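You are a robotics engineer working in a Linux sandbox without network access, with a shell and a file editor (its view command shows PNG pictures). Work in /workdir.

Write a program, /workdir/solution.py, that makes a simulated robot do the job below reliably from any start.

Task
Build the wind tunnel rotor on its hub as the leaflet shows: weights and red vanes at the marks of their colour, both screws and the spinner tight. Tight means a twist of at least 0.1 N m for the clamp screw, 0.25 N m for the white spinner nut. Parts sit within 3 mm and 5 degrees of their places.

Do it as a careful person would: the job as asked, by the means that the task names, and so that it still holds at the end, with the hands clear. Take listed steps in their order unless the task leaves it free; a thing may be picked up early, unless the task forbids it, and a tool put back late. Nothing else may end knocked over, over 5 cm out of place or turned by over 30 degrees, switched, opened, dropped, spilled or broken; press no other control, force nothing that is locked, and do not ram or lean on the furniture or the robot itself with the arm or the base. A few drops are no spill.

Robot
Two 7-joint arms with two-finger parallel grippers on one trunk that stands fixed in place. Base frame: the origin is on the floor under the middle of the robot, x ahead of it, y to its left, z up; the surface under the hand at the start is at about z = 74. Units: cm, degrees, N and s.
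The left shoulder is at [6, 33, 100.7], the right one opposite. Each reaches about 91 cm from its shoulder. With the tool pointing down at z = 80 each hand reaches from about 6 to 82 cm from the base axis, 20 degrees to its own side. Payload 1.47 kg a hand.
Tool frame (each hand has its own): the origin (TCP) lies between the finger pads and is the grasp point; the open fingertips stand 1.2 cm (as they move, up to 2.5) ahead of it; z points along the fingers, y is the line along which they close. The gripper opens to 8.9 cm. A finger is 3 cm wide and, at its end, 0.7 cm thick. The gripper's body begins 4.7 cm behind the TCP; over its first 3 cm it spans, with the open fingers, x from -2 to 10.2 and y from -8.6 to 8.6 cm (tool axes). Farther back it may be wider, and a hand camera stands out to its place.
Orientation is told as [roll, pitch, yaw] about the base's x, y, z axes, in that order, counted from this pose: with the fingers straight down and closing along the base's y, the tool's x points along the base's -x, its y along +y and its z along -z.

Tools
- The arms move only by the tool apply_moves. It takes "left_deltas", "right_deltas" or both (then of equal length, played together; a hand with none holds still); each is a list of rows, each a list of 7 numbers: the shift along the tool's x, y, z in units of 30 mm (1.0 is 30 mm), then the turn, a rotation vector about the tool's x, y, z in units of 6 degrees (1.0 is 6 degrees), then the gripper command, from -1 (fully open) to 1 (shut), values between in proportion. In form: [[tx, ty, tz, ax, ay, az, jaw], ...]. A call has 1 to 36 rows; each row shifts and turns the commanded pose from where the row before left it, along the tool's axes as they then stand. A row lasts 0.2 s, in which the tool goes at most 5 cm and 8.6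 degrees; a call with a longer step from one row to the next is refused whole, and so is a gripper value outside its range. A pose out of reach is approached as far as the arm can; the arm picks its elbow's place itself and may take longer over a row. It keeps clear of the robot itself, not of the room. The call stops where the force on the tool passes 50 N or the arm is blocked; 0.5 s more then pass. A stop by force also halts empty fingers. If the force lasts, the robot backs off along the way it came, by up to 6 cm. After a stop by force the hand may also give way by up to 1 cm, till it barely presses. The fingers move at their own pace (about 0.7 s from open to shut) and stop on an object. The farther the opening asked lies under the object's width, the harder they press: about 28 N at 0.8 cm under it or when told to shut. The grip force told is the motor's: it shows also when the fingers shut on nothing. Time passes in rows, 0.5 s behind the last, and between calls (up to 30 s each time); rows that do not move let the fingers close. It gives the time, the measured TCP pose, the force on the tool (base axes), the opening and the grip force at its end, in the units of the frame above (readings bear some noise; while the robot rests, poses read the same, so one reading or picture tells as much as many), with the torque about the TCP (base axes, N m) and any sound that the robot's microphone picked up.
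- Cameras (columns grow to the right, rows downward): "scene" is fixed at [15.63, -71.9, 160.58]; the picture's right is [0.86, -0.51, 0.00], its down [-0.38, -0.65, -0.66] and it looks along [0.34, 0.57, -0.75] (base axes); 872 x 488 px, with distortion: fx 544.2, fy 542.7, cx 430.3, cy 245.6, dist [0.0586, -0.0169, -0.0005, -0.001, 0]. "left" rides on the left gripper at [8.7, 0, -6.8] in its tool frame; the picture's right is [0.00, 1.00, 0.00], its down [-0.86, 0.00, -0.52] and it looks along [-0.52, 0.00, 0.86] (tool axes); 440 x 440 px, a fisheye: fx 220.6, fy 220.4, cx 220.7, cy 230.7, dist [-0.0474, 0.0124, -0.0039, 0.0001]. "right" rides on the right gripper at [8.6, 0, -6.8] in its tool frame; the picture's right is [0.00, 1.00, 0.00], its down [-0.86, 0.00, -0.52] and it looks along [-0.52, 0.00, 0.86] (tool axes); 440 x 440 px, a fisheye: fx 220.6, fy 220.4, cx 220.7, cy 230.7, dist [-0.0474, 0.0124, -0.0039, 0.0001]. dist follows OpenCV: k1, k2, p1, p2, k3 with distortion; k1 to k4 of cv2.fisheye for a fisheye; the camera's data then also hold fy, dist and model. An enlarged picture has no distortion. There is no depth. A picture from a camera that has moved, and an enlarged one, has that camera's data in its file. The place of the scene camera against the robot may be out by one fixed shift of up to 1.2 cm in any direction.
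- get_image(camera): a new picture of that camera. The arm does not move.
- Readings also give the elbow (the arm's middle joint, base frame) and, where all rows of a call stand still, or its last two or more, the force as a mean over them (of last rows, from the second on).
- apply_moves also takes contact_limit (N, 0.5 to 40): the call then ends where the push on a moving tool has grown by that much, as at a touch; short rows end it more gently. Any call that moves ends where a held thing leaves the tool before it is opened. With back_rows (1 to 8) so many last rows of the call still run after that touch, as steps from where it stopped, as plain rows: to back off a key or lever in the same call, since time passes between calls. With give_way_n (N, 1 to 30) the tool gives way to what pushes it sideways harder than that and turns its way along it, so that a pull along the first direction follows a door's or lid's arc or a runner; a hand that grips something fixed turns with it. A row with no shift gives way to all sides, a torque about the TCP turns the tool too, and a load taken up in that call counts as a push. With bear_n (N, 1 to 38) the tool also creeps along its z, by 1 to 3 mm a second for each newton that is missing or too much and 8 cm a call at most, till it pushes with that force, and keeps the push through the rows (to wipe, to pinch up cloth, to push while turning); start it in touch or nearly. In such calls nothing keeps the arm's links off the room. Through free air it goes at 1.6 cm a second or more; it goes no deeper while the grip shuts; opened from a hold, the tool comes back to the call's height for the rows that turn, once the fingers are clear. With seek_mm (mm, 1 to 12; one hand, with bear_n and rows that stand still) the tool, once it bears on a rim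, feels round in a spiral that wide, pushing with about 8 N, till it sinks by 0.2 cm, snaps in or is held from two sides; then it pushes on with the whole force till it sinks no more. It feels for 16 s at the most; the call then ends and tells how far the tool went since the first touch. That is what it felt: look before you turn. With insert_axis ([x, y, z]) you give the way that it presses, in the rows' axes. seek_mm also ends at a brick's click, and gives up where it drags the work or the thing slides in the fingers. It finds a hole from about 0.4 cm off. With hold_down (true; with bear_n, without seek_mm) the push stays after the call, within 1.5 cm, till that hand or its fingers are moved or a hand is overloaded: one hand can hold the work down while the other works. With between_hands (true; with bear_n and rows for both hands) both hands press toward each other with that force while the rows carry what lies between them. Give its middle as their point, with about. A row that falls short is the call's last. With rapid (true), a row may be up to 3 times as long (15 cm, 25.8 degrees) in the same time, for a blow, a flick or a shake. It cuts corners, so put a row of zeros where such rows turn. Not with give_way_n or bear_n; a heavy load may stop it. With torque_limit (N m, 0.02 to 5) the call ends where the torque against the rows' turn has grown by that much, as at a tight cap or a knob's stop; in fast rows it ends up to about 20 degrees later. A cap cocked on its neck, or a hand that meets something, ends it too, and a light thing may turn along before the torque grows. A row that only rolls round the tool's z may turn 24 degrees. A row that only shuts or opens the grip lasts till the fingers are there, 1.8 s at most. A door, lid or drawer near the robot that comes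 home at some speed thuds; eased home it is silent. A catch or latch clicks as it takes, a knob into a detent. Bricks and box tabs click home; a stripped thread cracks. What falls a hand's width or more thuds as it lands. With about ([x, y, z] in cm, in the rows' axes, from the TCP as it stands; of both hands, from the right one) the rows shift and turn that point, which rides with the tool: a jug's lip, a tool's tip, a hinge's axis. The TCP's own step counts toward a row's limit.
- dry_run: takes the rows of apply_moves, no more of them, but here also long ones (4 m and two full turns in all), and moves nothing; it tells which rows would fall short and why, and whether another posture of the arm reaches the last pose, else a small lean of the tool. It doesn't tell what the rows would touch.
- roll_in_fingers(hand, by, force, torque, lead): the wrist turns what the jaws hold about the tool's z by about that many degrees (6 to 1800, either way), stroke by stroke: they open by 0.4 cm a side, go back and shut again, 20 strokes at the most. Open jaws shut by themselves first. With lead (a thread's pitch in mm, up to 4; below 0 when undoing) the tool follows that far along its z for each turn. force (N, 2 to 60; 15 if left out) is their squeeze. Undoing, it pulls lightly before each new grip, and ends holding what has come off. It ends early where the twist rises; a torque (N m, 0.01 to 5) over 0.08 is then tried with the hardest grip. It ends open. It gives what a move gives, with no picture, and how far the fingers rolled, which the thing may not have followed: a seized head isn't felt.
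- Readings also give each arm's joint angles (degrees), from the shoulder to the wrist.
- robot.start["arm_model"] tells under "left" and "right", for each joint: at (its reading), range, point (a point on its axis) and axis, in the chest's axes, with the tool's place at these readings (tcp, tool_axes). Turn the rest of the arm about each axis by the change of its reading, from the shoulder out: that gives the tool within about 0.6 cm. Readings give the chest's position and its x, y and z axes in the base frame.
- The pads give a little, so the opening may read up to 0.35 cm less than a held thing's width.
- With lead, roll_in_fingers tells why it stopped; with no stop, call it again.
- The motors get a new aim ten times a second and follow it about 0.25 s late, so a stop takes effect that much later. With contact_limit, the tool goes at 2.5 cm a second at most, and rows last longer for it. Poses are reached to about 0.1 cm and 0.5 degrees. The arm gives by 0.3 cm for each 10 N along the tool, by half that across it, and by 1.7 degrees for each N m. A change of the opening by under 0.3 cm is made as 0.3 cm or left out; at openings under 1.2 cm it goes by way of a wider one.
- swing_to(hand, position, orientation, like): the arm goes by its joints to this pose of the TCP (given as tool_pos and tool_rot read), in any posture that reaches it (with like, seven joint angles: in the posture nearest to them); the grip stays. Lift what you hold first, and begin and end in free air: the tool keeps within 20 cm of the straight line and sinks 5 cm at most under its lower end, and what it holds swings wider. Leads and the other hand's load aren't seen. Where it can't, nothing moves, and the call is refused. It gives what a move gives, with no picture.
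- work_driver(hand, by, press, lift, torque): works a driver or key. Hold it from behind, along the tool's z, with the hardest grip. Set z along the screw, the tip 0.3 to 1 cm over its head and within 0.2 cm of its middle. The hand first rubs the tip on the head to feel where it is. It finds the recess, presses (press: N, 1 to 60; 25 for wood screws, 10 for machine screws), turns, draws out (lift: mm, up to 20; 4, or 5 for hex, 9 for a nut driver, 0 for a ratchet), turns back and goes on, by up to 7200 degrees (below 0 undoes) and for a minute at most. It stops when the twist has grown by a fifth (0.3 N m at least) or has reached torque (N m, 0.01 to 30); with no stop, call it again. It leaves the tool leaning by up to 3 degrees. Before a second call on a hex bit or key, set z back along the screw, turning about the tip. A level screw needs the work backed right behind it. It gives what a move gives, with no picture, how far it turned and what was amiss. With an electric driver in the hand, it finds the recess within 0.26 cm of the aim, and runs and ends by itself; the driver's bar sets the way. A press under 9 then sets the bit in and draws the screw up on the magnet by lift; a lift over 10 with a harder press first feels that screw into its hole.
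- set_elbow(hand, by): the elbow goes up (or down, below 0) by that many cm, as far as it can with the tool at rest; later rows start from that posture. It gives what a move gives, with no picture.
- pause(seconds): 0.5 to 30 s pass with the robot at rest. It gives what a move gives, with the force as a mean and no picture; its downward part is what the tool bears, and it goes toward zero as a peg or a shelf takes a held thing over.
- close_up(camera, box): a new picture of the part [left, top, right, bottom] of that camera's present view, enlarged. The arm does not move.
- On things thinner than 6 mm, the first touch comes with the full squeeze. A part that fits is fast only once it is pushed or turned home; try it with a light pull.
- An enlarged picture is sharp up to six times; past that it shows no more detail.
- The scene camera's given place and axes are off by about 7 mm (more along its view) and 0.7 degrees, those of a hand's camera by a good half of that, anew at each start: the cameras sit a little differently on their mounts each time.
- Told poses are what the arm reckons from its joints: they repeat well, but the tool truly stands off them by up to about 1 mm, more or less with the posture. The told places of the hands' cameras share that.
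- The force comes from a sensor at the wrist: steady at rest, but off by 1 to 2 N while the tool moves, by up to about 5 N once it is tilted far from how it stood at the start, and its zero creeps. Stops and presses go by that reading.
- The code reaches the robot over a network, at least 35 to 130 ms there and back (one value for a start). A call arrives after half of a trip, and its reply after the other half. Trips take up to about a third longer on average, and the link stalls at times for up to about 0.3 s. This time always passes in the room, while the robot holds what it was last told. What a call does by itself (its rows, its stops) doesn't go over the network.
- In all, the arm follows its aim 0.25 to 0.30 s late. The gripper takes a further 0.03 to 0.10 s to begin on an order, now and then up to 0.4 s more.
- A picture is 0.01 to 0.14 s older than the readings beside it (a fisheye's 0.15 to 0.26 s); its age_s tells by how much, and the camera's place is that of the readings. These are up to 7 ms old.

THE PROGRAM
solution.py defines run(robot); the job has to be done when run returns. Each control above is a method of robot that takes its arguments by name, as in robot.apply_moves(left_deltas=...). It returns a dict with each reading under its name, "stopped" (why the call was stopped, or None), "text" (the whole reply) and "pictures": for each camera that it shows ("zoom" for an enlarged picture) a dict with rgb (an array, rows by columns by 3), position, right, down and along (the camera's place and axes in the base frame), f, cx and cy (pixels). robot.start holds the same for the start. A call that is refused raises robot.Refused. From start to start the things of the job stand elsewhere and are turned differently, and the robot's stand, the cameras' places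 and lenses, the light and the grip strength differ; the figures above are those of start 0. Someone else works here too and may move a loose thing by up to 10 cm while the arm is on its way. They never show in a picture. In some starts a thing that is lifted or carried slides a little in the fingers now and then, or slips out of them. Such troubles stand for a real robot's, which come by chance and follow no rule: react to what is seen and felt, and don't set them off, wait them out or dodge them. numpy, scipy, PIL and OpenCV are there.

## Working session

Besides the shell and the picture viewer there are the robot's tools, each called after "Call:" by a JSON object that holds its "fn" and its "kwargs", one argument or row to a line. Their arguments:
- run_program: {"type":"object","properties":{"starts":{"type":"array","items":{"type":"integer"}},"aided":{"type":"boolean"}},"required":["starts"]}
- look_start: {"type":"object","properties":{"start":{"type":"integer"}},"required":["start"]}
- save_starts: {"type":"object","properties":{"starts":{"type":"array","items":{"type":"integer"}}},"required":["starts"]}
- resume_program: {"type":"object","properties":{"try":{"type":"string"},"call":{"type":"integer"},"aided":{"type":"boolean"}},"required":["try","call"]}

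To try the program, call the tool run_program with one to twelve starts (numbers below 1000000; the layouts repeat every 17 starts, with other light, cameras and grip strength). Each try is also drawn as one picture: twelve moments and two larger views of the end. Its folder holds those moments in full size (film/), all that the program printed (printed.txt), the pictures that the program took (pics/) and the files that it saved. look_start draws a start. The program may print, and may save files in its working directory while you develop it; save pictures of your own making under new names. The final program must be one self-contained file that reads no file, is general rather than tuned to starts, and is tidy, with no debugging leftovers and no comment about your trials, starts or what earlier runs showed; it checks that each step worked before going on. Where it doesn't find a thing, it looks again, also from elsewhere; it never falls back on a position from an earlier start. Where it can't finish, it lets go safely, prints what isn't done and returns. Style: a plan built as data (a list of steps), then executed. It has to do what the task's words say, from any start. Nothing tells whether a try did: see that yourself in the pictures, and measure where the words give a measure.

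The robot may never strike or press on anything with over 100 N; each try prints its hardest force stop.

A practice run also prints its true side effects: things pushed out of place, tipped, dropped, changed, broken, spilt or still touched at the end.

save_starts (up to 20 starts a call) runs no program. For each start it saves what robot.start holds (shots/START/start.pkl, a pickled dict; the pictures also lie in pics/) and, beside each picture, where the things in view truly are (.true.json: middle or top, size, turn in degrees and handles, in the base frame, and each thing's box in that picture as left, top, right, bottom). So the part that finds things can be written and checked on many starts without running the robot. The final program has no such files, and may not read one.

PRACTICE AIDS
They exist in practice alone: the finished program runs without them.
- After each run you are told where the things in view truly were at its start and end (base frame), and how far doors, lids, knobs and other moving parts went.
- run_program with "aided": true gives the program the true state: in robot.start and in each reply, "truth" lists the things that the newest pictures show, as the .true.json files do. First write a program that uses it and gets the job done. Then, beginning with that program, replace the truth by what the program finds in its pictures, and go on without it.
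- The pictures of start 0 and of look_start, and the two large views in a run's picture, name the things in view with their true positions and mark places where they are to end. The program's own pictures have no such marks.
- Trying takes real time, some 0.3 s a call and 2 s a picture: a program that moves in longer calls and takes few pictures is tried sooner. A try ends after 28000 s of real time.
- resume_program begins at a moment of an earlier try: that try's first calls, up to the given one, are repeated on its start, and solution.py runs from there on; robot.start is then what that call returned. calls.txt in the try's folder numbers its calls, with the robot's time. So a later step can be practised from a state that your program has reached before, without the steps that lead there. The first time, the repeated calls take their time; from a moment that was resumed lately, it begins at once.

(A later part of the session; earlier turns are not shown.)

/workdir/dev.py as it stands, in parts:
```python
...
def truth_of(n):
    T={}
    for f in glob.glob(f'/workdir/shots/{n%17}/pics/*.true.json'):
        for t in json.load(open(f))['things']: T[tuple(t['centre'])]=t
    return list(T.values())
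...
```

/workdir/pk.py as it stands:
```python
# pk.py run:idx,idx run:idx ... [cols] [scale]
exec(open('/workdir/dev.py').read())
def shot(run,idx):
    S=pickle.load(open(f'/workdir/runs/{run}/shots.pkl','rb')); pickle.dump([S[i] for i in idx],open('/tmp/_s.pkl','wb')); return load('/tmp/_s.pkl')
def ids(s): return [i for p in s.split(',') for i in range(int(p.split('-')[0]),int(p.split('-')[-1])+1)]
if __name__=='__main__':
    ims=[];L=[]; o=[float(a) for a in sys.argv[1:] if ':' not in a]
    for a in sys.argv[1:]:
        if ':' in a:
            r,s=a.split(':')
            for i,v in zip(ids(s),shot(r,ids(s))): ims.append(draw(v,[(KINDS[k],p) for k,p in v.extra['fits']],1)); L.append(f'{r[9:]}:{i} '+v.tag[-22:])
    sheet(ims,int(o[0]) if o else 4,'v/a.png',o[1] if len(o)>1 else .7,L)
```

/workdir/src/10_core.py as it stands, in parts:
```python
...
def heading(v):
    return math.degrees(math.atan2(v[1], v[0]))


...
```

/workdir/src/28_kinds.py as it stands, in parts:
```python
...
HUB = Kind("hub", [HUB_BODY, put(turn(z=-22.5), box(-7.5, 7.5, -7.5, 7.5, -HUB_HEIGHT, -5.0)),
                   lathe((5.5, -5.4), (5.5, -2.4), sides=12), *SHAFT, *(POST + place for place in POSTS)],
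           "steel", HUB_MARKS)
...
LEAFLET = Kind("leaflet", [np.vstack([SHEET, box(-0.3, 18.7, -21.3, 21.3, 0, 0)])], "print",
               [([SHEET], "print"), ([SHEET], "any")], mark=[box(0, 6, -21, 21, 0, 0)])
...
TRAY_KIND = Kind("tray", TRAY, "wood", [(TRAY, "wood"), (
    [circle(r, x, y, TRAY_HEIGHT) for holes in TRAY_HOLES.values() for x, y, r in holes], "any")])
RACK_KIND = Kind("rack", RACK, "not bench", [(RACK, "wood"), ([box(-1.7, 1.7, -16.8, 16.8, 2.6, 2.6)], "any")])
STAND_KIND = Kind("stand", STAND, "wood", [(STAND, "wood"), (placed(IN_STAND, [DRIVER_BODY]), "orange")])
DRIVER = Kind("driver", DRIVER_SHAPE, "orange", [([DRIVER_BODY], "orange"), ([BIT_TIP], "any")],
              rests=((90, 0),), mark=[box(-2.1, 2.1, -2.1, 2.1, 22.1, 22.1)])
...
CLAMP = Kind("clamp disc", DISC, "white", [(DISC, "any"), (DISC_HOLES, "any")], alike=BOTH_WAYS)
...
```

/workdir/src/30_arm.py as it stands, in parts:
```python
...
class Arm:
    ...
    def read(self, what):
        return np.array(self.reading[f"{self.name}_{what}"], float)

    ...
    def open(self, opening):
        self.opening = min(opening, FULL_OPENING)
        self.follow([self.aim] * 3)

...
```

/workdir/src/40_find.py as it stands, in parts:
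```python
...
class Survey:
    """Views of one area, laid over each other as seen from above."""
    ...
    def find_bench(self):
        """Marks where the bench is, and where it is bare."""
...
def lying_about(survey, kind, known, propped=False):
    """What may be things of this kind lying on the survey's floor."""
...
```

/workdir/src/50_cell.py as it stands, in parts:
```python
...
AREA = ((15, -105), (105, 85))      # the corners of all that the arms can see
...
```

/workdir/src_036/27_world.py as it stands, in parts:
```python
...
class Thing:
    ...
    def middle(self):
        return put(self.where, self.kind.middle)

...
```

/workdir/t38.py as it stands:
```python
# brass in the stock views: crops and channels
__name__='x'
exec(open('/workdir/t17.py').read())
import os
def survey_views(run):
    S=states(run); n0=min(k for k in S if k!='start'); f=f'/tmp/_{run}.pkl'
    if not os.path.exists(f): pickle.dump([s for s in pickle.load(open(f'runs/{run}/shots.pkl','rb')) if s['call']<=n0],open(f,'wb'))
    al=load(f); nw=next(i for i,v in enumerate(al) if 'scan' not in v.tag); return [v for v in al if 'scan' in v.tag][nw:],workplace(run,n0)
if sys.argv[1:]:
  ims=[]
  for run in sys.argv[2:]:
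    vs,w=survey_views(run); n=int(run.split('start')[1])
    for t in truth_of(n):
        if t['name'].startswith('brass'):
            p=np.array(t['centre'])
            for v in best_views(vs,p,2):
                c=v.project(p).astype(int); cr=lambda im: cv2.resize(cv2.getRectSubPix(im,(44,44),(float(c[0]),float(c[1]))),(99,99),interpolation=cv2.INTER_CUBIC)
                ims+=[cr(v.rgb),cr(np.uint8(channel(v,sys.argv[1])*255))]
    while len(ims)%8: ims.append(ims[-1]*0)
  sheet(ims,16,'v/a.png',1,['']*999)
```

```bash
cd /workdir && cat src/70_job.py; cat lg.sh; cat mk.sh
```

```text
# ----------------------------------------------------------------- the job

SCREW_SET, BIT_HOME = 1.22, 1.83        # above the hub: a loose screw's foot, the bit's tip in a tight one
SPINNER_SET, SPINNER_HOME = 7.5, 6.6    # the spinner's foot on the end of its thread, and when it is tight
SCREW_TWIST, SPINNER_TWIST = 0.3, 0.4   # N m
# How the fingertips are put on top of a part to feel its height and to press it home.
TOUCHES = {kind: from_above(top, opening, 0, (0,) if kind.round else SQUARE, (0, -20, 20)) for kind, top, opening in (
    (BLUE_WEIGHT, 2.8, 0), (BRASS_WEIGHT, 2.8, 0), (DOWEL, 4.4, 0), (RED_VANE, 1.38, 0), (BLACK_VANE, 1.38, 0),
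    (CLAMP, 2.1, 2.4), (YELLOW, 1.8, 3.0), (GREEN, 1.3, 3.0), (NUT, 5.6, 0))}


def is_home(height):
    """Whether a part is in its seat, by how far above its due height its top is felt."""
    return -0.5 < height < 0.2


def is_in(thing, seat):
    """Whether a part is so far in its seat that it needs pressing at the most."""
    off, play = (thing.where - seat)[:3, 3], {DOWEL: 1.3, CLAMP_SCREW: 0.7}.get(thing.kind, 0.25)
    return norm(off[:2]) < 0.25 and abs(off[2]) < play and tilt_of(thing.where) < 5


class Job(Handler):
    """The steps of the build."""

    def part_at(self, kind, seat):
        return next((t for t in self.things if t.fitted and t.kind is kind and gap(t.where, seat)[0] < 1.5), None)

    def as_reckoned(self, arm, where):
        """A pose at the hub, as this arm has to be told it."""
        return arm.hub @ inv(self.hub) @ where

    def next_part(self, kind, seat):
        """The loose thing of this kind that is nearest to the seat. Looks for one if none is known."""
        for searching in (False, True):
            if searching:
                self.take_stock()
            for thing in sorted(self.loose(kind), key=lambda t: (t.shut_in, norm(t.middle - seat[:3, 3]))):
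                thing = thing if thing.sure else self.make_sure(thing, seat)
                if thing:
                    return thing
        thing = self.pick_out(kind, self.survey)
        if not thing:
            raise Lost(f"no {kind.name} is to be seen")
        self.things.append(thing)
        return thing

    def clear_the_way(self, vane, seat):
        """Moves aside the parts that this vane's blade would shut in."""
        blade = Thing(vane.kind, seat)
        for thing in self.neighbours(blade, 15):
            if thing is not vane and not self.is_handy(thing, blade) \
                    and (thing in self.neighbours(blade, 8) or self.is_handy(thing)):
                self.put_aside(thing)

    def bring(self, kind, seat):
        """Gets a thing of this kind into a hand that can fit it. Returns the stance to fit it in."""
        for _ in range(4):
            thing = self.next_part(kind, seat)
            if kind in VANES:
                self.clear_the_way(thing, seat)
            route = self.route(thing, seat)
            if route:
                return self.carry(thing, route)
            if kind is DRIVER or not (self.put_aside(thing, seat)
                                      or any(map(self.put_aside, self.neighbours(thing, 8)))):
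                thing.shut_in, thing.sure = True, False
        raise Trouble(f"there is no way to bring the {kind.name} to its place")

    def height_of(self, arm, thing, seat, press):
        """Feels how far a part stands above its seat, after pressing it down if that is asked."""
        stance = next(filter(None, (self.stance(a, thing, seat, grip) for grip in sorted(
            TOUCHES[thing.kind], key=lambda g: g.cost) for a in (arm, self.other(arm)))), None)
        if not stance:
            raise Trouble(f"the top of the {thing.kind.name} is out of reach")
        arm, goal = stance.arm, self.as_reckoned(stance.arm, stance.where) @ stance.grip.tool
        arm.opening = stance.grip.width
        self.travel(arm, moved(goal, 2.5 * EZ), 0.15)
        height = arm.sink(goal[2, 3])
        trace("height", thing.kind.name, height)
        for _ in range(2 if press else 0):
            if height > (0.04 if thing.kind is DOWEL else 0.12):
                arm.push(goal[2, 3] - 0.12, 42)
                height = arm.sink(goal[2, 3])
                trace("pressed", height)
        self.let_go(arm)
        return height

    def fit_part(self, kind, seat):
        thing, arm = self.next_part(kind, seat), self.arms[1]
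        if not is_in(thing, seat):
            _, arm, _, where = self.bring(kind, seat)
            thing = arm.load
            self.insert(arm, self.as_reckoned(arm, where))
            self.let_go(arm)
        thing.where = seat.copy()
        if kind is CLAMP_SCREW:
            if not thing.sure and self.sight(arm, thing, within=0.3) is None:
                raise Lost("the screw is not to be made out in its hole")
        else:
            height = self.height_of(arm, thing, seat, True)
            if not is_home(height):
                thing.where, thing.sure = moved(seat, height * EZ), height > 0
                raise Trouble(f"the top of the {kind.name} is {height:.1f} cm off its height")
        thing.fitted = True

    def aim_driver(self, arm, screw, head):
        """Sets the bit over a screw's head. A touch on the disc beside it tells how far the bit stands out."""
        across = (head @ arm.grip.tool)[:3, 1] * (1, 1, 0)
        outward = math.copysign(1, across @ (head - arm.hub)[:3, 3]) * unit(across)
        beside = moved(head, 1.6 * outward + (POST_HEIGHT + DISC_THICKNESS + arm.hub[2, 3] - head[2, 3]) * EZ)
        self.hover(arm, moved(beside, 3.5 * EZ))
        arm.move(moved(beside, 2 * EZ) @ arm.grip.tool)
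        longer = arm.feel(moved(beside, -1.5 * EZ) @ arm.grip.tool, 3, 0.3) - 1.5
        trace("bit", longer)
        if longer < -1.3:
            raise Trouble("the bit does not reach the disc")
        arm.grip = replace(arm.grip, tool=shift(z=longer) @ arm.grip.tool)
        arm.move(moved(head, 1.6 * outward + 0.7 * EZ) @ arm.grip.tool, 1.0)
        view = arm.close_up([head[:3, 3], arm.load.where[:3, 3]], 2.0)
        tip, _ = fit([view], [([BIT_TIP], "any")], view.tool @ inv(arm.grip.tool), (0.2, 0.2, 0, 0, 0, 0), 0.25, 0.4)
        where, share = fit([view], [(SCREW[1:], "any")], moved(head, -(SHANK + HEAD) * EZ), (0.1, 0.1, 0, 0, 0, 0), 0.2)
        trace("aim", (tip - view.tool @ inv(arm.grip.tool))[:2, 3], (where - head)[:2, 3], share)
        note([view], DRIVER, tip)
        note([view], CLAMP_SCREW, where)
        if share < 0.25:
            screw.fitted = screw.sure = False
            raise Lost("the screw is not in its hole")
        arm.grip = replace(arm.grip, tool=inv(tip) @ view.tool)
        arm.move(pose(put(where, (0, 0, SHANK + HEAD + 0.7)), head[:3, :3]) @ arm.grip.tool, 1.0, 0.06)

    def tighten_screw(self, kind, seat):
        screw, head = self.part_at(kind, seat), seat @ shift(z=SHANK + HEAD)
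        stance = next((self.stance(arm, arm.load, head, arm.grip) for arm in self.arms if arm.load), None)
        if not stance:
            self.free_hands()
            stance = self.bring(DRIVER, head)
        arm = stance.arm
        self.aim_driver(arm, screw, self.as_reckoned(arm, stance.where))
        for _ in range(3):
            report = arm.call("work_driver", by=3600, press=10, lift=4, torque=SCREW_TWIST)
            height = arm.load.where[2, 3] - arm.hub[2, 3] - BIT_HOME
            trace("driven", height)
            screw.tight = "twist" in report and abs(height) < 0.3
            if screw.tight or arm.reading["stopped"]:
                break
        self.lift(arm)
        if not screw.tight:
            screw.fitted, screw.sure = height > -0.4, False
            raise Trouble(f"the screw is not tight; the bit ended {height:.1f} cm above its depth")

    def start_spinner(self, kind, seat):
        """Gives the spinner its first half turn under a light push, and tries it with a light pull."""
        _, arm, grip, where = self.bring(kind, seat)
        where = min((where @ like for like in ROUND), key=lambda start: sum(
            arm.posture(start @ grip.tool @ turn(z=angle)) is None for angle in range(0, 181, 30)))
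        self.insert(arm, self.as_reckoned(arm, where))
        arm.follow([arm.aim] * 3 + line(arm.aim, arm.aim @ turn(z=170)), bear_n=4)
        arm.aim = arm.pose
        if arm.feel(moved(arm.aim, 0.8 * EZ), 6, 0.2) < 0.5:
            raise Trouble("the spinner has not caught its thread")
        spinner = arm.load
        self.let_go(arm)
        spinner.where, spinner.fitted = seat.copy(), True

    def roll(self, arm, spinner):
        """Turns the spinner down its thread. Tells whether it has come tight."""
        report = arm.call("roll_in_fingers", by=1800, lead=1.5, torque=SPINNER_TWIST)
        arm.opening = arm.width
        if arm.width < 5:
            spinner.fitted = spinner.sure = False
            raise Lost("the spinner is not on its thread")
        return "torque asked for" in report

    def tighten_spinner(self, kind, seat):
        spinner = self.part_at(kind, seat)
        stances = self.stances(spinner, spinner.where, GRIPS[kind][0])
        if not stances:
            raise Trouble("the spinner is out of reach")
        _, arm, grip, where = stances[0]
        goal = self.as_reckoned(arm, moved(where, -0.2 * EZ)) @ grip.tool
        arm.opening = grip.width + grip.play
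        self.travel(arm, goal @ shift(z=-HOVER), 0.1)
        tight = arm.feel(goal, step=0.5) < 0.35 and any(self.roll(arm, spinner) for _ in range(6))
        self.let_go(arm)
        height = self.height_of(arm, spinner, moved(seat, (SPINNER_HOME - SPINNER_SET) * EZ), False)
        spinner.tight = tight and is_home(height)
        if not spinner.tight:
            raise Trouble(f"the spinner is not tight; its top is {height:.1f} cm off its height")

    def is_fitted(self, kind, seat):
        return bool(self.part_at(kind, seat))

    def is_tight(self, kind, seat):
        return self.is_fitted(kind, seat) and self.part_at(kind, seat).tight

    def put_back(self, kind, seat):
        self.free_hands()

    def is_back(self, kind, seat):
        return not any(arm.load for arm in self.arms)


Step = namedtuple("Step", "name action check kind seat")


def make_plan(hub, blue_holes):
    """The steps in the leaflet's order, with their seats in the base frame."""
    def fitting(kind, seats):
        return [Step(f"fit {kind.name} {i + 1}", Job.fit_part, Job.is_fitted, kind, hub @ seat)
                for i, seat in enumerate(seats)]
    holes = [pose(ring - 1.6 * EZ) for ring in HUB_RINGS]
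    screws = [pose(post + SCREW_SET * EZ) for post in POSTS]
    return [
        *fitting(BLUE_WEIGHT, [holes[k] for k in range(4) if k in blue_holes]),
        *fitting(BRASS_WEIGHT, [holes[k] for k in range(4) if k not in blue_holes]),
        *fitting(DOWEL, [pose(hole - 1.6 * EZ) for hole in PIN_HOLES]),
        *fitting(RED_VANE, SOCKETS[::4]),
        *fitting(BLACK_VANE, SOCKETS[1:4] + SOCKETS[5:]),
        *fitting(CLAMP, [turn(z=67.5) @ shift(z=POST_HEIGHT)]),
        *fitting(CLAMP_SCREW, screws),
        *(Step(f"tighten screw {i + 1}", Job.tighten_screw, Job.is_tight, CLAMP_SCREW, hub @ seat)
          for i, seat in enumerate(screws)),
        Step("put the driver back", Job.put_back, Job.is_back, DRIVER, None),
        *fitting(YELLOW, [shift(z=3.5)]),
        *fitting(GREEN, [shift(z=5.3)]),
        Step("start the spinner on its thread", Job.start_spinner, Job.is_fitted, NUT, hub @ shift(z=SPINNER_SET)),
        Step("tighten the spinner", Job.tighten_spinner, Job.is_tight, NUT, hub @ shift(z=SPINNER_SET)),
    ]


def attempt(robot, name, action, *arguments):
    """Runs an action and tells whether it went through."""
    try:
        action(*arguments)
    except (Trouble, robot.Refused) as trouble:
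        print(f"{name}: {trouble}")
        trace("TROUBLE", name, trouble)
        return False
    return True


def execute(robot, job, plan):
    """Works at the first step that is not done till all are done, or till one has failed too often."""
    tries = Counter()
    while True:
        step = next((s for s in plan if not s.check(job, s.kind, s.seat)), None)
        if not step or tries[step.name] >= 10:
            return
        job.setbacks = tries[step.name]
        tries[step.name] += 1
        if tries[step.name] % 4 == 0:
            attempt(robot, "look over the bench again", job.take_stock)
        trace("STEP", step.name)
        if attempt(robot, step.name, step.action, job, step.kind, step.seat):
            job.failures.clear()
        elif not any(attempt(robot, "free the hands", job.free_hands) for _ in range(4)):
            return


def run(robot):
    job = Job(robot)
    job.unfold()
    if not any(attempt(robot, "look over the bench", job.take_stock) for _ in range(3)):
        print("Not done: the whole build, as the hub was not found.")
        return
    plan = make_plan(job.hub, job.blue_holes)
    execute(robot, job, plan)
    for arm in job.arms:
        attempt(robot, "let go", job.give_up_load, arm)
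        attempt(robot, "clear the hands", job.park, arm)
    left = [step.name for step in plan if not step.check(job, step.kind, step.seat)]
    print("Not done: " + ", ".join(left) if left else "The rotor is built.")
#!/bin/bash
# lg.sh RUN from to [all]
python3 - "$@" <<'PY'
import sys,re
run,a,b=sys.argv[1],int(sys.argv[2]),int(sys.argv[3]); al=len(sys.argv)>4
for l in open(f'/workdir/runs/{run}/log.txt'):
    m=re.match(r'\[(\d+) \d+s r\d+ (p\d+)\]|   #(\d+)',l)
    n=int(m.group(1) or m.group(3)) if m else n
    if not a<=n<=b: continue
    if l[0]=='[':
        s=(f'{n} {m.group(2)}'+l[m.end():] if m else l).replace('np.float64','')
        if not al and re.search(r' (reach -?0\.[01]|width)',s): continue
        print(re.sub(' +',' ',s.strip())[:200])
    elif al: l=re.sub(r'stopped in row (\d+) \(\w+ hand\): the force on the tool changed.*?as the tool got.*?(\||$)',r'touch@\1 ',l); print(re.sub(' +',' ',re.sub(r'(left|right) joints allow.*?\]|q\[.*?\]|T\[.*?\]|apply |[{}\',]','',l.rstrip()) if sys.argv[4]=='a' else l.rstrip())[:260])
PY
#!/bin/bash
# mk.sh [RESUME] [STOP] [MAXT] [exp]
cd /workdir; e=${4:-full}
r=None; s=None; [ -n "$1" ] && r="'$1'"; [ -n "$2" ] && s="'$2'"
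sed -i "1s/.*/RESUME=$r; STOP=$s; MAXT=${3:-6}/" exp/$e.py; ./build.sh $e
```

```bash
cd /workdir && export OMP_NUM_THREADS=1; ./lg.sh 037_start79 0 260 | head -80; python3 pk.py 037_start79:52-54 3
```

```text
44 p12 stand [ 44.25 -48.25 90. ] 0.20
50 p14 stand [ 37.75 -33. 90. ] 0.06
56 p16 stand [ 51.25 -26.25 90. ] None
56 p16 hub 0.02
71 p21 calibrated right [46.91 -5.95 80.64] 16.70 0.98 [-0.05 0.48 -0.06] 5
88 p26 calibrated left [46.93 -5.96 80.66] 16.80 0.99 [ 0.23 0.16 -0.92] 5
96 p28 stand [ 43.75 -48. 90. ] 0.69
164 p49 stock stand:0.69 drive:1.00 leafl:0.49 clamp:0.84 rack:0.67 tray:0.59 yello:0.69 green:0.96 red v:0.91 red v:0.90 black:0.88 black:0.87 black:0.86 black:0.78 black:0.67 black:0.93 spinn:0.81 b
164 p49 STEP fit blue weight 1
164 p49 route blue weight [35.41 12.06 75.4 ] [('left', 1.4, (2.2))]
168 p50 sight blue weight [0.02 0.03] 1.94 0.99
170 p51 sight blue weight [0.06 0. ] 2.83 0.99
174 p52 load [-0.02 0.05 -0.05] 0.00 0.93
179 p52 insert blue weight 1.31 [ 0.3 0.2 -0.6] [0.07 0.02]
181 p52 insert blue weight -0.01 [ 0.7 -0.5 -0.2] [-0.1 0.15]
186 p52 height blue weight -0.11
187 p52 STEP fit blue weight 2
198 p55 examined blue weight [35.51 26.94 77.19] [-0.01 0.02 -0.29] 0.00 0.40
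216 p61 examined blue weight [35.53 26.96 76.9 ] [-0.04 -0.01 0. ] 0.00 0.37
216 p61 route blue weight [35.5 26.96 76.9 ] [('right', 1.4, 2.2)]
219 p62 sight blue weight [ 0.11 -0.41] 0.05 0.36
221 p63 sight blue weight [-0.24 0.31] 0.33 0.35
224 p64 sight blue weight [ 0.09 -0.15] 0.10 0.34
224 p64 TROUBLE fit blue weight 2 the blue weight is not where it was
224 p64 STEP fit blue weight 2
235 p67 examined blue weight [35.61 26.56 76.9 ] [-0.1 0.43 0. ] 0.00 0.45
253 p73 examined blue weight [35.53 26.95 76.9 ] [-0.04 -0.02 0. ] 0.00 0.38
253 p73 route blue weight [35.51 26.99 76.9 ] [('right', 1.4, 2.4)]
258 p74 sight blue weight [ 0.71 -0.03] 0.10 0.43
258 p74 TROUBLE fit blue weight 2 the blue weight is not where it was
258 p74 STEP fit blue weight 2
```

View /workdir/v/a.png

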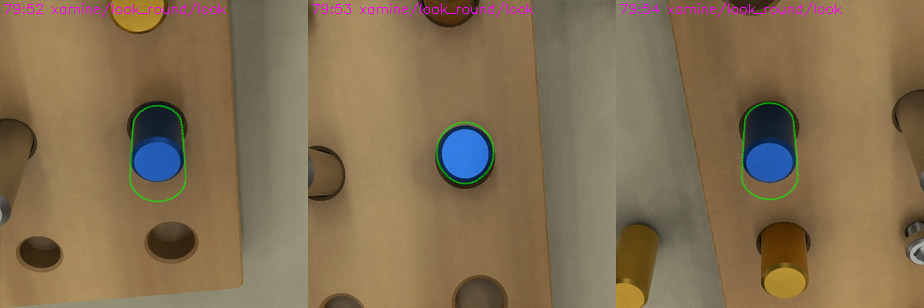

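```bash
cd /workdir && export OMP_NUM_THREADS=1; cat t39.py; cat t69.py; grep -a "stock" runs/037_start79/log.txt; grep -ai "tray" runs/037_start79/*.txt | head
```

```text
import sys; runs=sys.argv[1:]; sys.argv=['x']
exec(open('/workdir/t38.py').read())
for run in runs:
    vs,w=survey_views(run); n=int(run.split('start')[1]); Sv=Survey(vs,*AREA); out=[]
    T=[(t['name'],np.array(t['centre'])) for t in truth_of(n)]+[('screw',t.middle) for t in w.things if t.kind is CLAMP_SCREW]
    for k in (DOWEL,CLAMP_SCREW):
        kn=[t for t in w.things if t.kind is not k]
        for t in in_holders(Sv,k,kn):
            real=any(norm((c-t.middle)[:2])<1 for nm,c in T)
            out.append(f"{k.name[0]}{'+' if real else '-'}{t.quality:.2f}")
    print(run,*out)
# all candidates of an examination: t69.py run:p
exec(open('t58.py').read().split("\nif __name")[0])
_l=lying_near
def lying_near(views,kind,guess,known,propped):
    t=_l(views,kind,guess,known,propped)
    if t.quality>.4: print('  ',propped,t.middle,round(tilt_of(guess)),'->',round(tilt_of(t.where)),round(t.quality,2))
    return t
for run,p,k,place,s,T in cases():
    if f'{run}:{p}' in sys.argv[1:]:
        f='/tmp/_e%d.pkl'%os.getpid(); pickle.dump(s,open(f,'wb')); V=load(f); K=[Thing(KINDS[a],w) for a,w in T]
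        b=identify(V,KINDS[k],place,K,[]); print(run,p,k,b and (b.middle,round(tilt_of(b.where)),round(b.quality,2)))
[164 258s r349 p49] stock stand:0.69 drive:1.00 leafl:0.49 clamp:0.84 rack:0.67 tray:0.59 yello:0.69 green:0.96 red v:0.91 red v:0.90 black:0.88 black:0.87 black:0.86 black:0.78 black:0.67 black:0.93 spinn:0.81 blue :0.59 blue :0.51 brass:0.71 brass:0.58 dowel:0.78 dowel:0.64 screw:0.47 screw:0.43
[389 704s r731 p115] stock stand:0.69 drive:1.00 leafl:0.51 clamp:0.91 rack:0.70 tray:0.56 yello:0.84 green:1.00 red v:0.80 red v:0.94 black:0.75 black:0.72 black:0.71 black:0.71 black:0.67 black:0.92 spinn:0.90 blue :0.92 brass:0.94 brass:0.74 dowel:0.72 dowel:0.78 screw:0.70 screw:0.63
runs/037_start79/log.txt:[164 258s r349 p49] stock stand:0.69 drive:1.00 leafl:0.49 clamp:0.84 rack:0.67 tray:0.59 yello:0.69 green:0.96 red v:0.91 red v:0.90 black:0.88 black:0.87 black:0.86 black:0.78 black:0.67 black:0.93 spinn:0.81 blue :0.59 blue :0.51 brass:0.71 brass:0.58 dowel:0.78 dowel:0.64 screw:0.47 screw:0.43
runs/037_start79/log.txt:[389 704s r731 p115] stock stand:0.69 drive:1.00 leafl:0.51 clamp:0.91 rack:0.70 tray:0.56 yello:0.84 green:1.00 red v:0.80 red v:0.94 black:0.75 black:0.72 black:0.71 black:0.71 black:0.67 black:0.92 spinn:0.90 blue :0.92 brass:0.94 brass:0.74 dowel:0.72 dowel:0.78 screw:0.70 screw:0.63
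```

```bash
cd /workdir && export OMP_NUM_THREADS=1; cat t38.py; cat t62.py; cat t58.py; cat exp/full.py; cat build.sh
```

```text
# brass in the stock views: crops and channels
__name__='x'
exec(open('/workdir/t17.py').read())
import os
def survey_views(run):
    S=states(run); n0=min(k for k in S if k!='start'); f=f'/tmp/_{run}.pkl'
    if not os.path.exists(f): pickle.dump([s for s in pickle.load(open(f'runs/{run}/shots.pkl','rb')) if s['call']<=n0],open(f,'wb'))
    al=load(f); nw=next(i for i,v in enumerate(al) if 'scan' not in v.tag); return [v for v in al if 'scan' in v.tag][nw:],workplace(run,n0)
if sys.argv[1:]:
  ims=[]
  for run in sys.argv[2:]:
    vs,w=survey_views(run); n=int(run.split('start')[1])
    for t in truth_of(n):
        if t['name'].startswith('brass'):
            p=np.array(t['centre'])
            for v in best_views(vs,p,2):
                c=v.project(p).astype(int); cr=lambda im: cv2.resize(cv2.getRectSubPix(im,(44,44),(float(c[0]),float(c[1]))),(99,99),interpolation=cv2.INTER_CUBIC)
                ims+=[cr(v.rgb),cr(np.uint8(channel(v,sys.argv[1])*255))]
    while len(ims)%8: ims.append(ims[-1]*0)
  sheet(ims,16,'v/a.png',1,['']*999)
# the disc in the stock views, by two sets of features
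import sys; runs=sys.argv[1:]; sys.argv=['x']
exec(open('/workdir/t38.py').read())
for run in runs:
    vs,w=survey_views(run); out=[]; kn=[t for t in w.things if t.kind in (HUB,LEAFLET,STAND_KIND,DRIVER)]
    for F in ([(DISC,'steel'),(DISC_HOLES,'any')],[(DISC,'any'),(DISC_HOLES,'any')]):
        CLAMP.features=F; Sv=Survey(vs,*AREA,kn).find_bench(); L=sorted(lying_about(Sv,CLAMP,kn),key=lambda t:-t.quality)
        o=next((t for t in L if norm(t.middle-L[0].middle)>2),None)
        out.append(f'{L[0].middle[:2]} {wrap(heading(L[0].where[:3,0]),180):.0f} q{L[0].quality:.2f} next {o and round(o.quality,2)}')
    print(run,*out,flush=True)
# examinations replayed: t58.py kind-prefix [out.pkl]
exec(open('pk.py').read().split("if __name")[0])
import re,os
def trace(*a): pass
def cases():
    if os.path.exists('data/ex.pkl'): return pickle.load(open('data/ex.pkl','rb'))
    out=[]
    for f in sorted(sum((glob.glob(f'runs/{r}_*/log.txt') for r in ('025','026','032','036','037')),[])):
        S=None; run=f.split('/')[1]; ST=states(run); ST.pop('start')
        for l in open(f):
            m=re.match(r'\[(\d+) .*? p(\d+)\] examined ([a-z ]+) \[(.*)',l)
            if not m: continue
            n,p,k,t=m.groups(); p=int(p); v=[float(x) for x in re.findall(r'-?\d+\.\d*',t)]; S=S or pickle.load(open(f[:-7]+'shots.pkl','rb'))
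            s=[x for x in S[p-3:p] if 'examine' in x['tag'] and int(n)-x['call']<14]
            if len(s)<2: continue
            T=[(a,b) for a,b,*_ in ST[max(c for c in ST if c<=int(n))]['things']]
            T=[(a,b) for a,b in T if not(a==k and norm(put(b,KINDS[a].middle)-v[:3])<3)]
            out.append((run,p,k,np.array(v[:3]),s,T))
    pickle.dump(out,open('data/ex.pkl','wb')); return out
np.set_printoptions(precision=2)
def replay(prefix):
    R={}
    for run,p,k,place,s,T in cases():
        if not k.startswith(tuple(prefix.split(','))): continue
        f='/tmp/_e%d.pkl'%os.getpid(); pickle.dump(s,open(f,'wb')); b=identify(load(f),KINDS[k],place,[Thing(KINDS[a],w) for a,w in T],[])
        R[run,p,k]=b and (b.middle,tilt_of(b.where),b.quality,heading(b.where[:3,0]))
    return R
if __name__=='__main__':
    if len(sys.argv)>3: exec(sys.argv[3])
    pickle.dump(replay(sys.argv[1]),open(sys.argv[2],'wb'))
RESUME=None; STOP=None; MAXT=14
def run(robot):
    w=begin(robot,Job,RESUME); W.append(w)
    try:
        if w.hub is None: w.unfold(); w.take_stock()
        plan=make_plan(w.hub,w.blue_holes); execute(robot,w,plan)
        for arm in w.arms: w.park(arm)
        print('left',[s.name for s in plan if not s.check(w,s.kind,s.seat)][:2])
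    except Exception as e:
        print('stop' if isinstance(e,KeyError) and e.args==('stop',) else traceback.format_exc()[-900:])
    finally:
        dump(); pickle.dump(SHOTS,open('shots.pkl','wb')); print('real',int(time.time()-T0),'cpu',int(time.process_time()))
#!/bin/bash
# build.sh [experiment]  -> solution.py
cd /workdir
if [ -n "$1" ]; then cat src/*.py exp/common.py exp/$1.py > solution.py; else cat src/*.py > solution.py; fi
python3 -m py_compile solution.py && echo built $(wc -l < solution.py)
```

```bash
cd /workdir && export OMP_NUM_THREADS=1; cat t17.py | head -40; cat > t71.py <<'E'
# the tray in the stock views: candidates
import sys; runs=sys.argv[1:]; sys.argv=['x']
exec(open('/workdir/t38.py').read())
np.set_printoptions(precision=2,suppress=True)
for run in runs:
    vs,w=survey_views(run); n=int(run.split('start')[1]); kn=[t for t in w.things if t.kind in (HUB,LEAFLET,STAND_KIND,DRIVER,CLAMP,RACK_KIND)]
    T=[t for t in truth_of(n) if 'tray' in t['name']]
    Sv=Survey(vs,*AREA,kn).find_bench(); L=sorted(lying_about(Sv,TRAY_KIND,kn),key=lambda t:-t.quality)
    print(run,[(np.array(t['centre'])[:2],t.get('turn')) for t in T],[f'{t.middle[:2]} {heading(t.where[:3,0]):.1f} q{t.quality:.2f}' for t in L[:2]],flush=True)
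E
python3 t71.py 037_start79 037_start78 037_start77
```

```text
# replay of the stock detection of runs
exec(open('dev.py').read())
import resource
def stock(run):
    S=states(run); w=workplace(run,min(k for k in S if k!='start'))
    raw=pickle.load(open(f'runs/{run}/shots.pkl','rb')); raw=[s for s in raw if s['call']<=min(k for k in S if k!='start')]; pickle.dump(raw,open(f'/tmp/_{run}.pkl','wb'))
    al=load(f'/tmp/_{run}.pkl'); nw=next(i for i,v in enumerate(al) if 'scan' not in v.tag); vs=[v for v in al if 'scan' in v.tag]
    known=[t for t in w.things if t.kind in (HUB,STAND_KIND,DRIVER)]
    known+=spot(Survey(vs[:nw],*AREA).find_bench(),LEAFLET,1,[])
    Sv=Survey(vs[nw:],*AREA,known).find_bench()
    for kind,count in STOCK:
        missing=count-sum(t.kind is kind for t in known); known+=spot(Sv,kind,missing,known) if missing else []
    return known,Sv
if __name__=='__main__':
  for run in sys.argv[1:]:
    t0=time.process_time(); known,Sv=stock(run); n=int(run.split('start')[1])
    ref=world_of(n%17)
    def s(t):
        e=min([norm((t.middle-r.middle)[:2]) for r in ref if r.kind is t.kind],default=99)
        return t.kind.name[:3]+'%d'%(100*t.quality)+('!(%.0f,%.0f e%.1f)'%(*t.middle[:2],e) if e>.7 else '')
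    print(run,len(known),' '.join(map(s,known[1:])),'cpu%d'%(time.process_time()-t0),'MB',resource.getrusage(0).ru_maxrss//1000)
037_start79 [] ['[37.48 24.54] 84.3 q0.58', '[37.41 24.61] -95.7 q0.57']
037_start78 [] ['[40.14 14.09] -97.0 q0.55', '[40.11 14.07] 84.0 q0.48']
037_start77 [] ['[44.83 13.19] -76.2 q0.63', '[44.84 13.26] 103.6 q0.56']
```

```bash
cd /workdir && export OMP_NUM_THREADS=1; cat src/20_fit.py; cat dev.py | head -80
```

```text
# ------------------------------------------------------------------ shapes
# A shape is a list of convex pieces, each given by its corners.

def box(x0, x1, y0, y1, z0, z1):
    return np.array(list(itertools.product((x0, x1), (y0, y1), (z0, z1))), float)


def soft_box(x0, x1, y0, y1, z0, z1, edge):
    """A box with rounded edges."""
    ball = np.array([unit(v) for v in itertools.product((-1, 0, 1), repeat=3) if any(v)])
    core = box(x0 + edge, x1 - edge, y0 + edge, y1 - edge, z0 + edge, z1 - edge)
    outward = np.sign(core - core.mean(0))
    return np.vstack([c + edge * ball[(ball * s >= 0).all(1)] for c, s in zip(core, outward)])


def lathe(*profile, sides=32):
    """A body of revolution about z, from (radius, z) pairs."""
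    circle = np.array([ray(360 * k / sides) for k in range(sides)])
    return np.vstack([circle * r + z * EZ for r, z in profile])


def hull_of(pixels):
    return cv2.convexHull(pixels.astype(np.float32), returnPoints=False)[:, 0]


def depth_inside(polygon, pixels):
    """How far each pixel lies inside a convex polygon; below 0 outside."""
    edges = np.roll(polygon, -1, 0) - polygon
    out = np.c_[edges[:, 1], -edges[:, 0]] / np.maximum(np.linalg.norm(edges, axis=1), 1e-9)[:, None]
    return ((polygon * out).sum(1) - pixels @ out.T).min(1)


def silhouette(view, pieces, scale=1.0):
    """The mask of these pieces (in the base frame) in a view."""
    mask = np.zeros(np.round(view.size[::-1] * scale).astype(int), np.uint8)
    for piece in pieces:
        pixels = np.clip((view.project(piece) + 0.5) * scale - 0.5, -4000, 4000)
        cv2.fillConvexPoly(mask, np.round(pixels[hull_of(pixels)] * 16).astype(np.int32), 1, shift=4)
    return mask


def placed(where, shape):
    return [put(where, piece) for piece in shape]


def outline(view, shape, where, spacing):
    """Points on a shape's outline (in its own frame) and their outward normals in the picture."""
    polygons, points, normals, owner = [], [], [], []
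    for i, piece in enumerate(shape):
        pixels = view.project(put(where, piece))
        ring = hull_of(pixels)
        polygons.append(pixels[ring])
        ring = np.r_[ring, ring[0]]
        edges = np.diff(pixels[ring], axis=0)
        lengths = np.maximum(np.linalg.norm(edges, axis=1), 1e-9)
        way = np.r_[0, np.cumsum(lengths)]
        at = np.arange(spacing / 2, way[-1], max(spacing, way[-1] / 600))
        k = np.searchsorted(way, at) - 1
        share = ((at - way[k]) / lengths[k])[:, None]
        points.append(piece[ring[k]] * (1 - share) + piece[ring[k + 1]] * share)
        normals.append(np.c_[edges[k, 1], -edges[k, 0]] / lengths[k, None])
        owner.append(np.full(len(k), i))
    points, normals, owner = np.vstack(points), np.vstack(normals), np.concatenate(owner)
    beside = view.project(put(where, points)) + 1.5 * normals
    free = np.ones(len(points), bool)
    for i, polygon in enumerate(polygons):
        if len(shape) > 1 and len(polygon) > 2:
            free &= (owner == i) | (depth_inside(polygon, beside) < 0)
    return points[free], normals[free]


def sample(image, pixels):
    pixels = np.asarray(pixels, np.float32)
    grid = pixels if pixels.ndim == 3 else pixels[None]
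    values = cv2.remap(image, grid[..., 0], grid[..., 1], cv2.INTER_LINEAR,
                       borderMode=cv2.BORDER_REPLICATE)
    return values if pixels.ndim == 3 else values[0]


# ----------------------------------------------------------------- colours

def ramp(x, low, high):
    return np.clip((x - low) / (high - low), 0, 1)


def white_balance(views):
    """The gains that make the bench grey in these views of one camera."""
    colours = []
    for view in views:
        small = cv2.resize(view.rgb, (110, 110), interpolation=cv2.INTER_AREA).astype(np.float32)
        grey = small.mean(-1)
        even = cv2.morphologyEx(grey, cv2.MORPH_GRADIENT, np.ones((5, 5))) < 0.1 * grey + 1
        colours.append(np.median(small[even & (grey > 0.65 * np.percentile(grey[even], 90))], 0))
    return np.median([c[1] / c for c in colours], 0).astype(np.float32)


# How much a pixel is of each colour, from its redness r and blueness b (logarithms of
# their ratio to green) and from its lightness against the bench's.
COLOURS = {
    "red": lambda r, b, light: ramp(r, 0.2, 0.75) * ramp(b + 0.3 * r, -0.12, 0.0),
    "orange": lambda r, b, light: ramp(r, 0.3, 0.52) * ramp(b + 0.3 * r, 0.0, -0.1),
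    "green": lambda r, b, light: ramp(r, -0.1, -0.42) * ramp(b, 0.05, -0.05),
    "blue": lambda r, b, light: ramp(b - r, 0.3, 0.95),
    "yellow": lambda r, b, light: ramp(b + 1.7 * np.abs(r), -0.02, -0.2) * ramp(light, 0.1, 0.2),
    "wood": lambda r, b, light: (ramp(r - b, 0.1, 0.32) * ramp(r, 0.5, 0.38)
                                 * ramp(b + 1.7 * r, -0.2, -0.05) * ramp(b + 0.3 * r, 0.0, -0.05)),
    "steel": lambda r, b, light: ramp(b - r / 2, 0.025, 0.14) * ramp(b - r, 0.5, 0.35),
    "white": lambda r, b, light: ramp(b - r / 2, 0.02, 0.06) * ramp(b - r, 0.4, 0.3) * ramp(light, 0.45, 0.65),
    "black": lambda r, b, light: (ramp(light - 1.5 * np.clip(b, 0, 0.12), 0.65, 0.25)
                                  * ramp(r - b, 0.3, 0.05) * ramp(b - r, 0.5, 0.3)),
    "vivid": lambda r, b, light: ramp(np.abs(r - b + 0.15), 0.1, 0.9),
    "not bench": lambda r, b, light: 1 - ramp(np.hypot(r, b), 0.11, 0.06) * ramp(light, 0.42, 0.6),
}


@functools.lru_cache(maxsize=3)
def tints(view):
    """A view's balanced picture, with the redness, blueness and lightness of each pixel."""
    rgb = cv2.GaussianBlur(view.rgb.astype(np.float32), (0, 0), 0.8) * view.balance
    r, g, b = cv2.split(cv2.log(rgb + 12))
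    r, b, light = r - g, b - g, sum(cv2.split(rgb)) / 3
    bench = light[(r * r + b * b < 0.04 ** 2) & (light > 70) & (light < 240)]
    level = np.percentile(bench[::7], 60) if len(bench) > 3000 else 170.0
    return rgb, r, b, light / float(level)


@functools.lru_cache(maxsize=48)
def channel(view, name):
    """An image in which things of this colour are high.

    "any" keeps all three colours. "metal" is what glints or is darker than its surroundings.
    "glare" is where a small spot is so bright that it has lost its yellow.
    "clutter" is neither bench nor wood. "print" is where thin dark lines lie close together on a light ground.
    """
    rgb, r, b, light = tints(view)

    def closed(image, cm, operation=cv2.MORPH_CLOSE):
        side = 2 * max(2, int(cm / 2 * view.scale(view.at_height(view.size / 2, BENCH)))) + 1
        return cv2.morphologyEx(image, operation, np.ones((side, side)))
    if name == "any":
        return rgb / 200
    if name == "metal":
        white = COLOURS["white"](r, b, light)
        glint = white - closed(closed(white, 2.5), 2.5, cv2.MORPH_OPEN)
        return np.maximum(ramp(light / (closed(light, 2) + 0.01), 0.85, 0.6), glint)
    if name == "glare":
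        bright = ramp(light / (closed(closed(light, 2.5), 2.5, cv2.MORPH_OPEN) + 0.01), 1.05, 1.12)
        return closed(bright * ramp(b + 1.7 * np.abs(r), -0.2, -0.12), 0.3, cv2.MORPH_DILATE)
    if name == "clutter":
        return COLOURS["not bench"](r, b, light) * (1 - COLOURS["wood"](r, b, light))
    if name == "print":
        ground = closed(light, 0.5)
        lines = ramp(light / (ground + 0.01), 0.94, 0.88) * ramp(ground, 0.45, 0.6) * ramp(np.hypot(r, b), 0.16, 0.1)
        return closed(closed(lines, 5), 5, cv2.MORPH_OPEN)
    return COLOURS[name](r, b, light).astype(np.float32)


# ---------------------------------------------------------- fitting shapes

def edge_strength(view, colour, pixels, normals, offsets):
    """How sharply the colour falls off along each normal, at each offset."""
    profile = sample(channel(view, colour), pixels[:, None] + normals[:, None] * offsets[None, :, None])
    slope = -ndimage.gaussian_filter1d(profile, 1.6, axis=1, order=1) * 8
    return np.linalg.norm(slope, axis=2) if slope.ndim == 3 else slope


def visible_outline(view, shape, where, fingers, hide):
    spacing = float(np.clip(0.12 * view.scale(where[:3, 3]), 3, 6))
    points, normals = outline(view, shape, where, spacing)
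    pixels = view.project(put(where, points))
    keep = view.shows(pixels, 3)
    if keep.any():
        keep &= sample(fingers, pixels) == 0
        for thing in hide:
            keep &= ~thing.hides(put(where, points), view.eye)
    return points[keep], pixels[keep], normals[keep]


def best_shift(view, traces, reach):
    """The shift in the picture, within reach pixels, at which these outlines meet most edges."""
    step = max(1.0, reach / 22)
    line = np.arange(-reach, reach + step / 2, step)
    shifts = np.stack(np.meshgrid(line, line), -1).reshape(-1, 2)
    total = np.zeros(len(shifts))
    thin = max(1, sum(len(t[2]) for t in traces) // 150)
    for colour, _, pixels, normals in traces:
        image = cv2.GaussianBlur(channel(view, colour), (0, 0), step * 0.6)
        at = pixels[::thin, None] + shifts[None]
        across = normals[::thin, None] * (1 + step * 0.7)
        fall = sample(image, at - across) - sample(image, at + across)
        fall = np.linalg.norm(fall, axis=2) if fall.ndim == 3 else fall
        total += np.tanh(np.maximum(fall, 0) / 0.2).sum(0)
    return shifts[np.argmax(total * (1 - 0.1 * (shifts ** 2).sum(1) / reach ** 2))]


def find_edges(view, colour, pixels, normals, reach):
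    """The nearest clear edge along each normal, and whether there is one."""
    offsets = np.arange(-reach - 3, reach + 3.1, 0.5)
    strength = edge_strength(view, colour, pixels, normals, offsets)
    before, here, after = strength[:, 4:-6], strength[:, 5:-5], strength[:, 6:-4]
    offsets = offsets[5:-5]
    merit = np.where((here >= before) & (here >= after), np.sqrt(np.maximum(here, 0)), 0)
    k = np.argmax(merit * np.exp(-0.6 * (offsets / reach) ** 2), 1)
    i = np.arange(len(k))
    bend = np.minimum(before[i, k] - 2 * here[i, k] + after[i, k], -1e-6)
    offset = offsets[k] + 0.25 * np.clip((before[i, k] - after[i, k]) / bend, -1, 1)
    return pixels + normals * offset[:, None], merit[i, k] ** 2 > 0.055


def fit(views, features, guess, freedom, reach=0.3, search=0.0, hide=(), axes=None, arm=None):
    """Moves a model till its outlines lie on the edges in the views.

    features: (shape, colour) pairs. freedom: how far the guess may be off along and about
    the axes (the base's unless given). hide: things that may stand in the way.
    With arm, the mount of its camera is corrected as well.
    Returns the pose and the share of the outline that was found.
    """
    axes = np.eye(3) if axes is None else axes
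    spread = np.r_[freedom, (0.5, 0.5, 0.7, 0.5, 0.5, 0.5) if arm else np.zeros(6)]
    free = np.flatnonzero(spread)
    x = np.zeros(12)
    if arm:
        x[6:] = np.r_[arm.fix[:3, 3], rotv(arm.fix)]
    masks = [cv2.dilate(silhouette(v, v.fingers), np.ones((7, 7), np.uint8)) for v in views]

    def unpack(x):
        where = pose(guess[:3, 3] + axes @ x[:3], rotm(axes @ x[3:6]) @ guess[:3, :3])
        return where, pose(x[6:9], rotm(x[9:]))

    def misses(x, matches):
        where, fix = unpack(x)
        return np.concatenate([
            ((v.project(put(where, points), v.told @ fix if arm else None) - edges) * normals).sum(1) / scale
            for v, scale, points, edges, normals in matches])

    stages = ([search] if search else []) + [reach, reach * 0.7, reach * 0.45, reach * 0.3, 0.06]
    for stage, span in enumerate(stages):
        where, matches, count = unpack(x)[0], [], 0
        for view, mask in zip(views, masks):
            scale = view.scale(where[:3, 3])
            traces = [(colour, *visible_outline(view, shape, where, mask, hide)) for shape, colour in features]
            traces = [t for t in traces if len(t[1])]
            searching = search and stage == 0 and traces
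            offset = best_shift(view, traces, span * scale) if searching else None
            for colour, points, pixels, normals in traces:
                count += len(points)
                if searching:
                    matches.append((view, scale, points, pixels + offset, normals))
                else:
                    edges, ok = find_edges(view, colour, pixels, normals, max(span * scale, 2.0))
                    matches.append((view, scale, points[ok], edges[ok], normals[ok]))
        if sum(len(m[2]) for m in matches) < 6:
            return guess, 0.0
        noise = np.concatenate([np.full(len(m[2]), max(span / 4, 0.025, 0.6 / m[1])) for m in matches])
        for _ in range(3):
            miss = misses(x, matches)
            jac = np.array([(misses(x + 1e-3 * np.eye(12)[k], matches) - miss) / 1e-3 for k in free])
            weight = 0.2 / (noise ** 2 + miss ** 2)
            prior = 1 / spread[free] ** 2
            if len(free):
                x[free] -= np.linalg.solve((jac * weight) @ jac.T + np.diag(prior),
                                           jac @ (weight * miss) + prior * x[free])
        if arm:
            arm.fix = unpack(x)[1]
            for view in views:
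                view.correct(arm.fix)
    return unpack(x)[0], float((np.abs(misses(x, matches)) < 2.4 * noise).sum() / count)
import glob,pickle,sys
for _f in sorted(glob.glob('/workdir/src/*.py')): exec(compile(open(_f).read(),_f,'exec'))
yaw_of=lambda m:heading(m[:3,0])
from scipy.optimize import least_squares
np.set_printoptions(precision=3,suppress=True,linewidth=150)
def load(path):
    out=[]
    for s in pickle.load(open(path,'rb')):
        t=s['told']
        v=View(dict(rgb=cv2.imdecode(s['png'],1),right=t[:3,0],down=t[:3,1],along=t[:3,2],position=t[:3,3],f=s['f'][0],fy=s['f'][1],cx=s['centre'][0],cy=s['centre'][1],model=s['model'],dist=s['dist']))
        v.tag=s['tag']; v.tool=s['tool']; v.hand=s['hand']; v.mount=s['mount']; v.width=s['width']; v.q=s['q']; v.extra=s
        if s.get('fix') is not None: v.correct(s['fix'])
        if 'balance' in s: v.balance=s['balance']; v.fingers=placed(v.tool,finger_pieces(v.width)+[PALM])
        out.append(v)
    return out
def sheet(ims,nc,out,sc=1,labels=None):
    ims=[cv2.resize(np.ascontiguousarray(i),None,fx=sc,fy=sc,interpolation=cv2.INTER_AREA if sc<1 else cv2.INTER_CUBIC) for i in ims]
    ims=[cv2.cvtColor(i,cv2.COLOR_GRAY2RGB) if i.ndim==2 else i for i in ims]
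    for k,i in enumerate(ims): cv2.putText(i,str(k if labels is None else labels[k]),(3,13),0,0.45,(255,0,255),1)
    H=max(i.shape[0] for i in ims); W=max(i.shape[1] for i in ims)
    ims=[cv2.copyMakeBorder(i,0,H-i.shape[0],0,W-i.shape[1],0) for i in ims]
    while len(ims)%nc: ims.append(np.zeros_like(ims[0]))
    cv2.imwrite(out,np.vstack([np.hstack(ims[i:i+nc]) for i in range(0,len(ims),nc)])[:,:,::-1])
class Fake:
    def __init__(s,n): s.start=pickle.load(open(f'/workdir/shots/{n}/start.pkl','rb'))
def survey_of(n,tag='survey'):
    al=load(f'/workdir/data/s{n}.pkl')
    for h in ('left','right'):
        b=white_balance([v for v in al if v.hand==h and v.tag.startswith('survey')])
        for v in al:
            if v.hand==h: v.balance=b; v.fingers=placed(v.tool,finger_pieces(v.width)+[PALM])
    return [v for v in al if v.tag.startswith(tag)]
import json,time
def truth_of(n):
    T={}
    for f in glob.glob(f'/workdir/shots/{n%17}/pics/*.true.json'):
        for t in json.load(open(f))['things']: T[tuple(t['centre'])]=t
    return list(T.values())
KINDS={k.name:k for k in globals().values() if isinstance(k,Kind)}
def draw(v,things,sc=2,col=(0,255,0),feat=True):
    im=cv2.resize(v.rgb,None,fx=sc,fy=sc,interpolation=cv2.INTER_CUBIC)
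    for k,w in things:
        for shape,_ in (k.features if feat else [(k.shape,0)]):
            p,_=outline(v,shape,w,3.0)
            for q in v.project(put(w,p)):
                if v.shows(q): cv2.circle(im,tuple(np.int32(((q+.5)*sc-.5)*4)),2,col,-1,cv2.LINE_AA,2)
    return im
def world_of(n): return [Thing(KINDS[a],b) for a,b in pickle.load(open(f'/workdir/data/w{n}.pkl','rb'))]

def trace(*a): print(*a)
def note(*a): pass
def states(run): return pickle.load(open(f'/workdir/runs/{run}/states.pkl','rb'))
def workplace(run,n=None,cls=None):
    S=states(run); r=Fake(0); r.start=S.pop('start'); s=S[n or max(S)]; w=(cls or globals().get('Job',Workplace))(r)
    src=open('/workdir/exp/common.py').read(); exec(src[src.index('def restore'):src.index('STATES={}')],globals()); restore(w,s); return w
def show(run,idx,nc=4,out='v/a.png',sc=1):
    vs=load(f'/workdir/runs/{run}/shots.pkl'); idx=[i for i in idx if i<len(vs)]
    sheet([draw(vs[i],[(KINDS[k],p) for k,p in vs[i].extra['fits']],1) for i in idx],nc,out,sc,['%d %s'%(i,vs[i].tag[-30:]) for i in idx])
```

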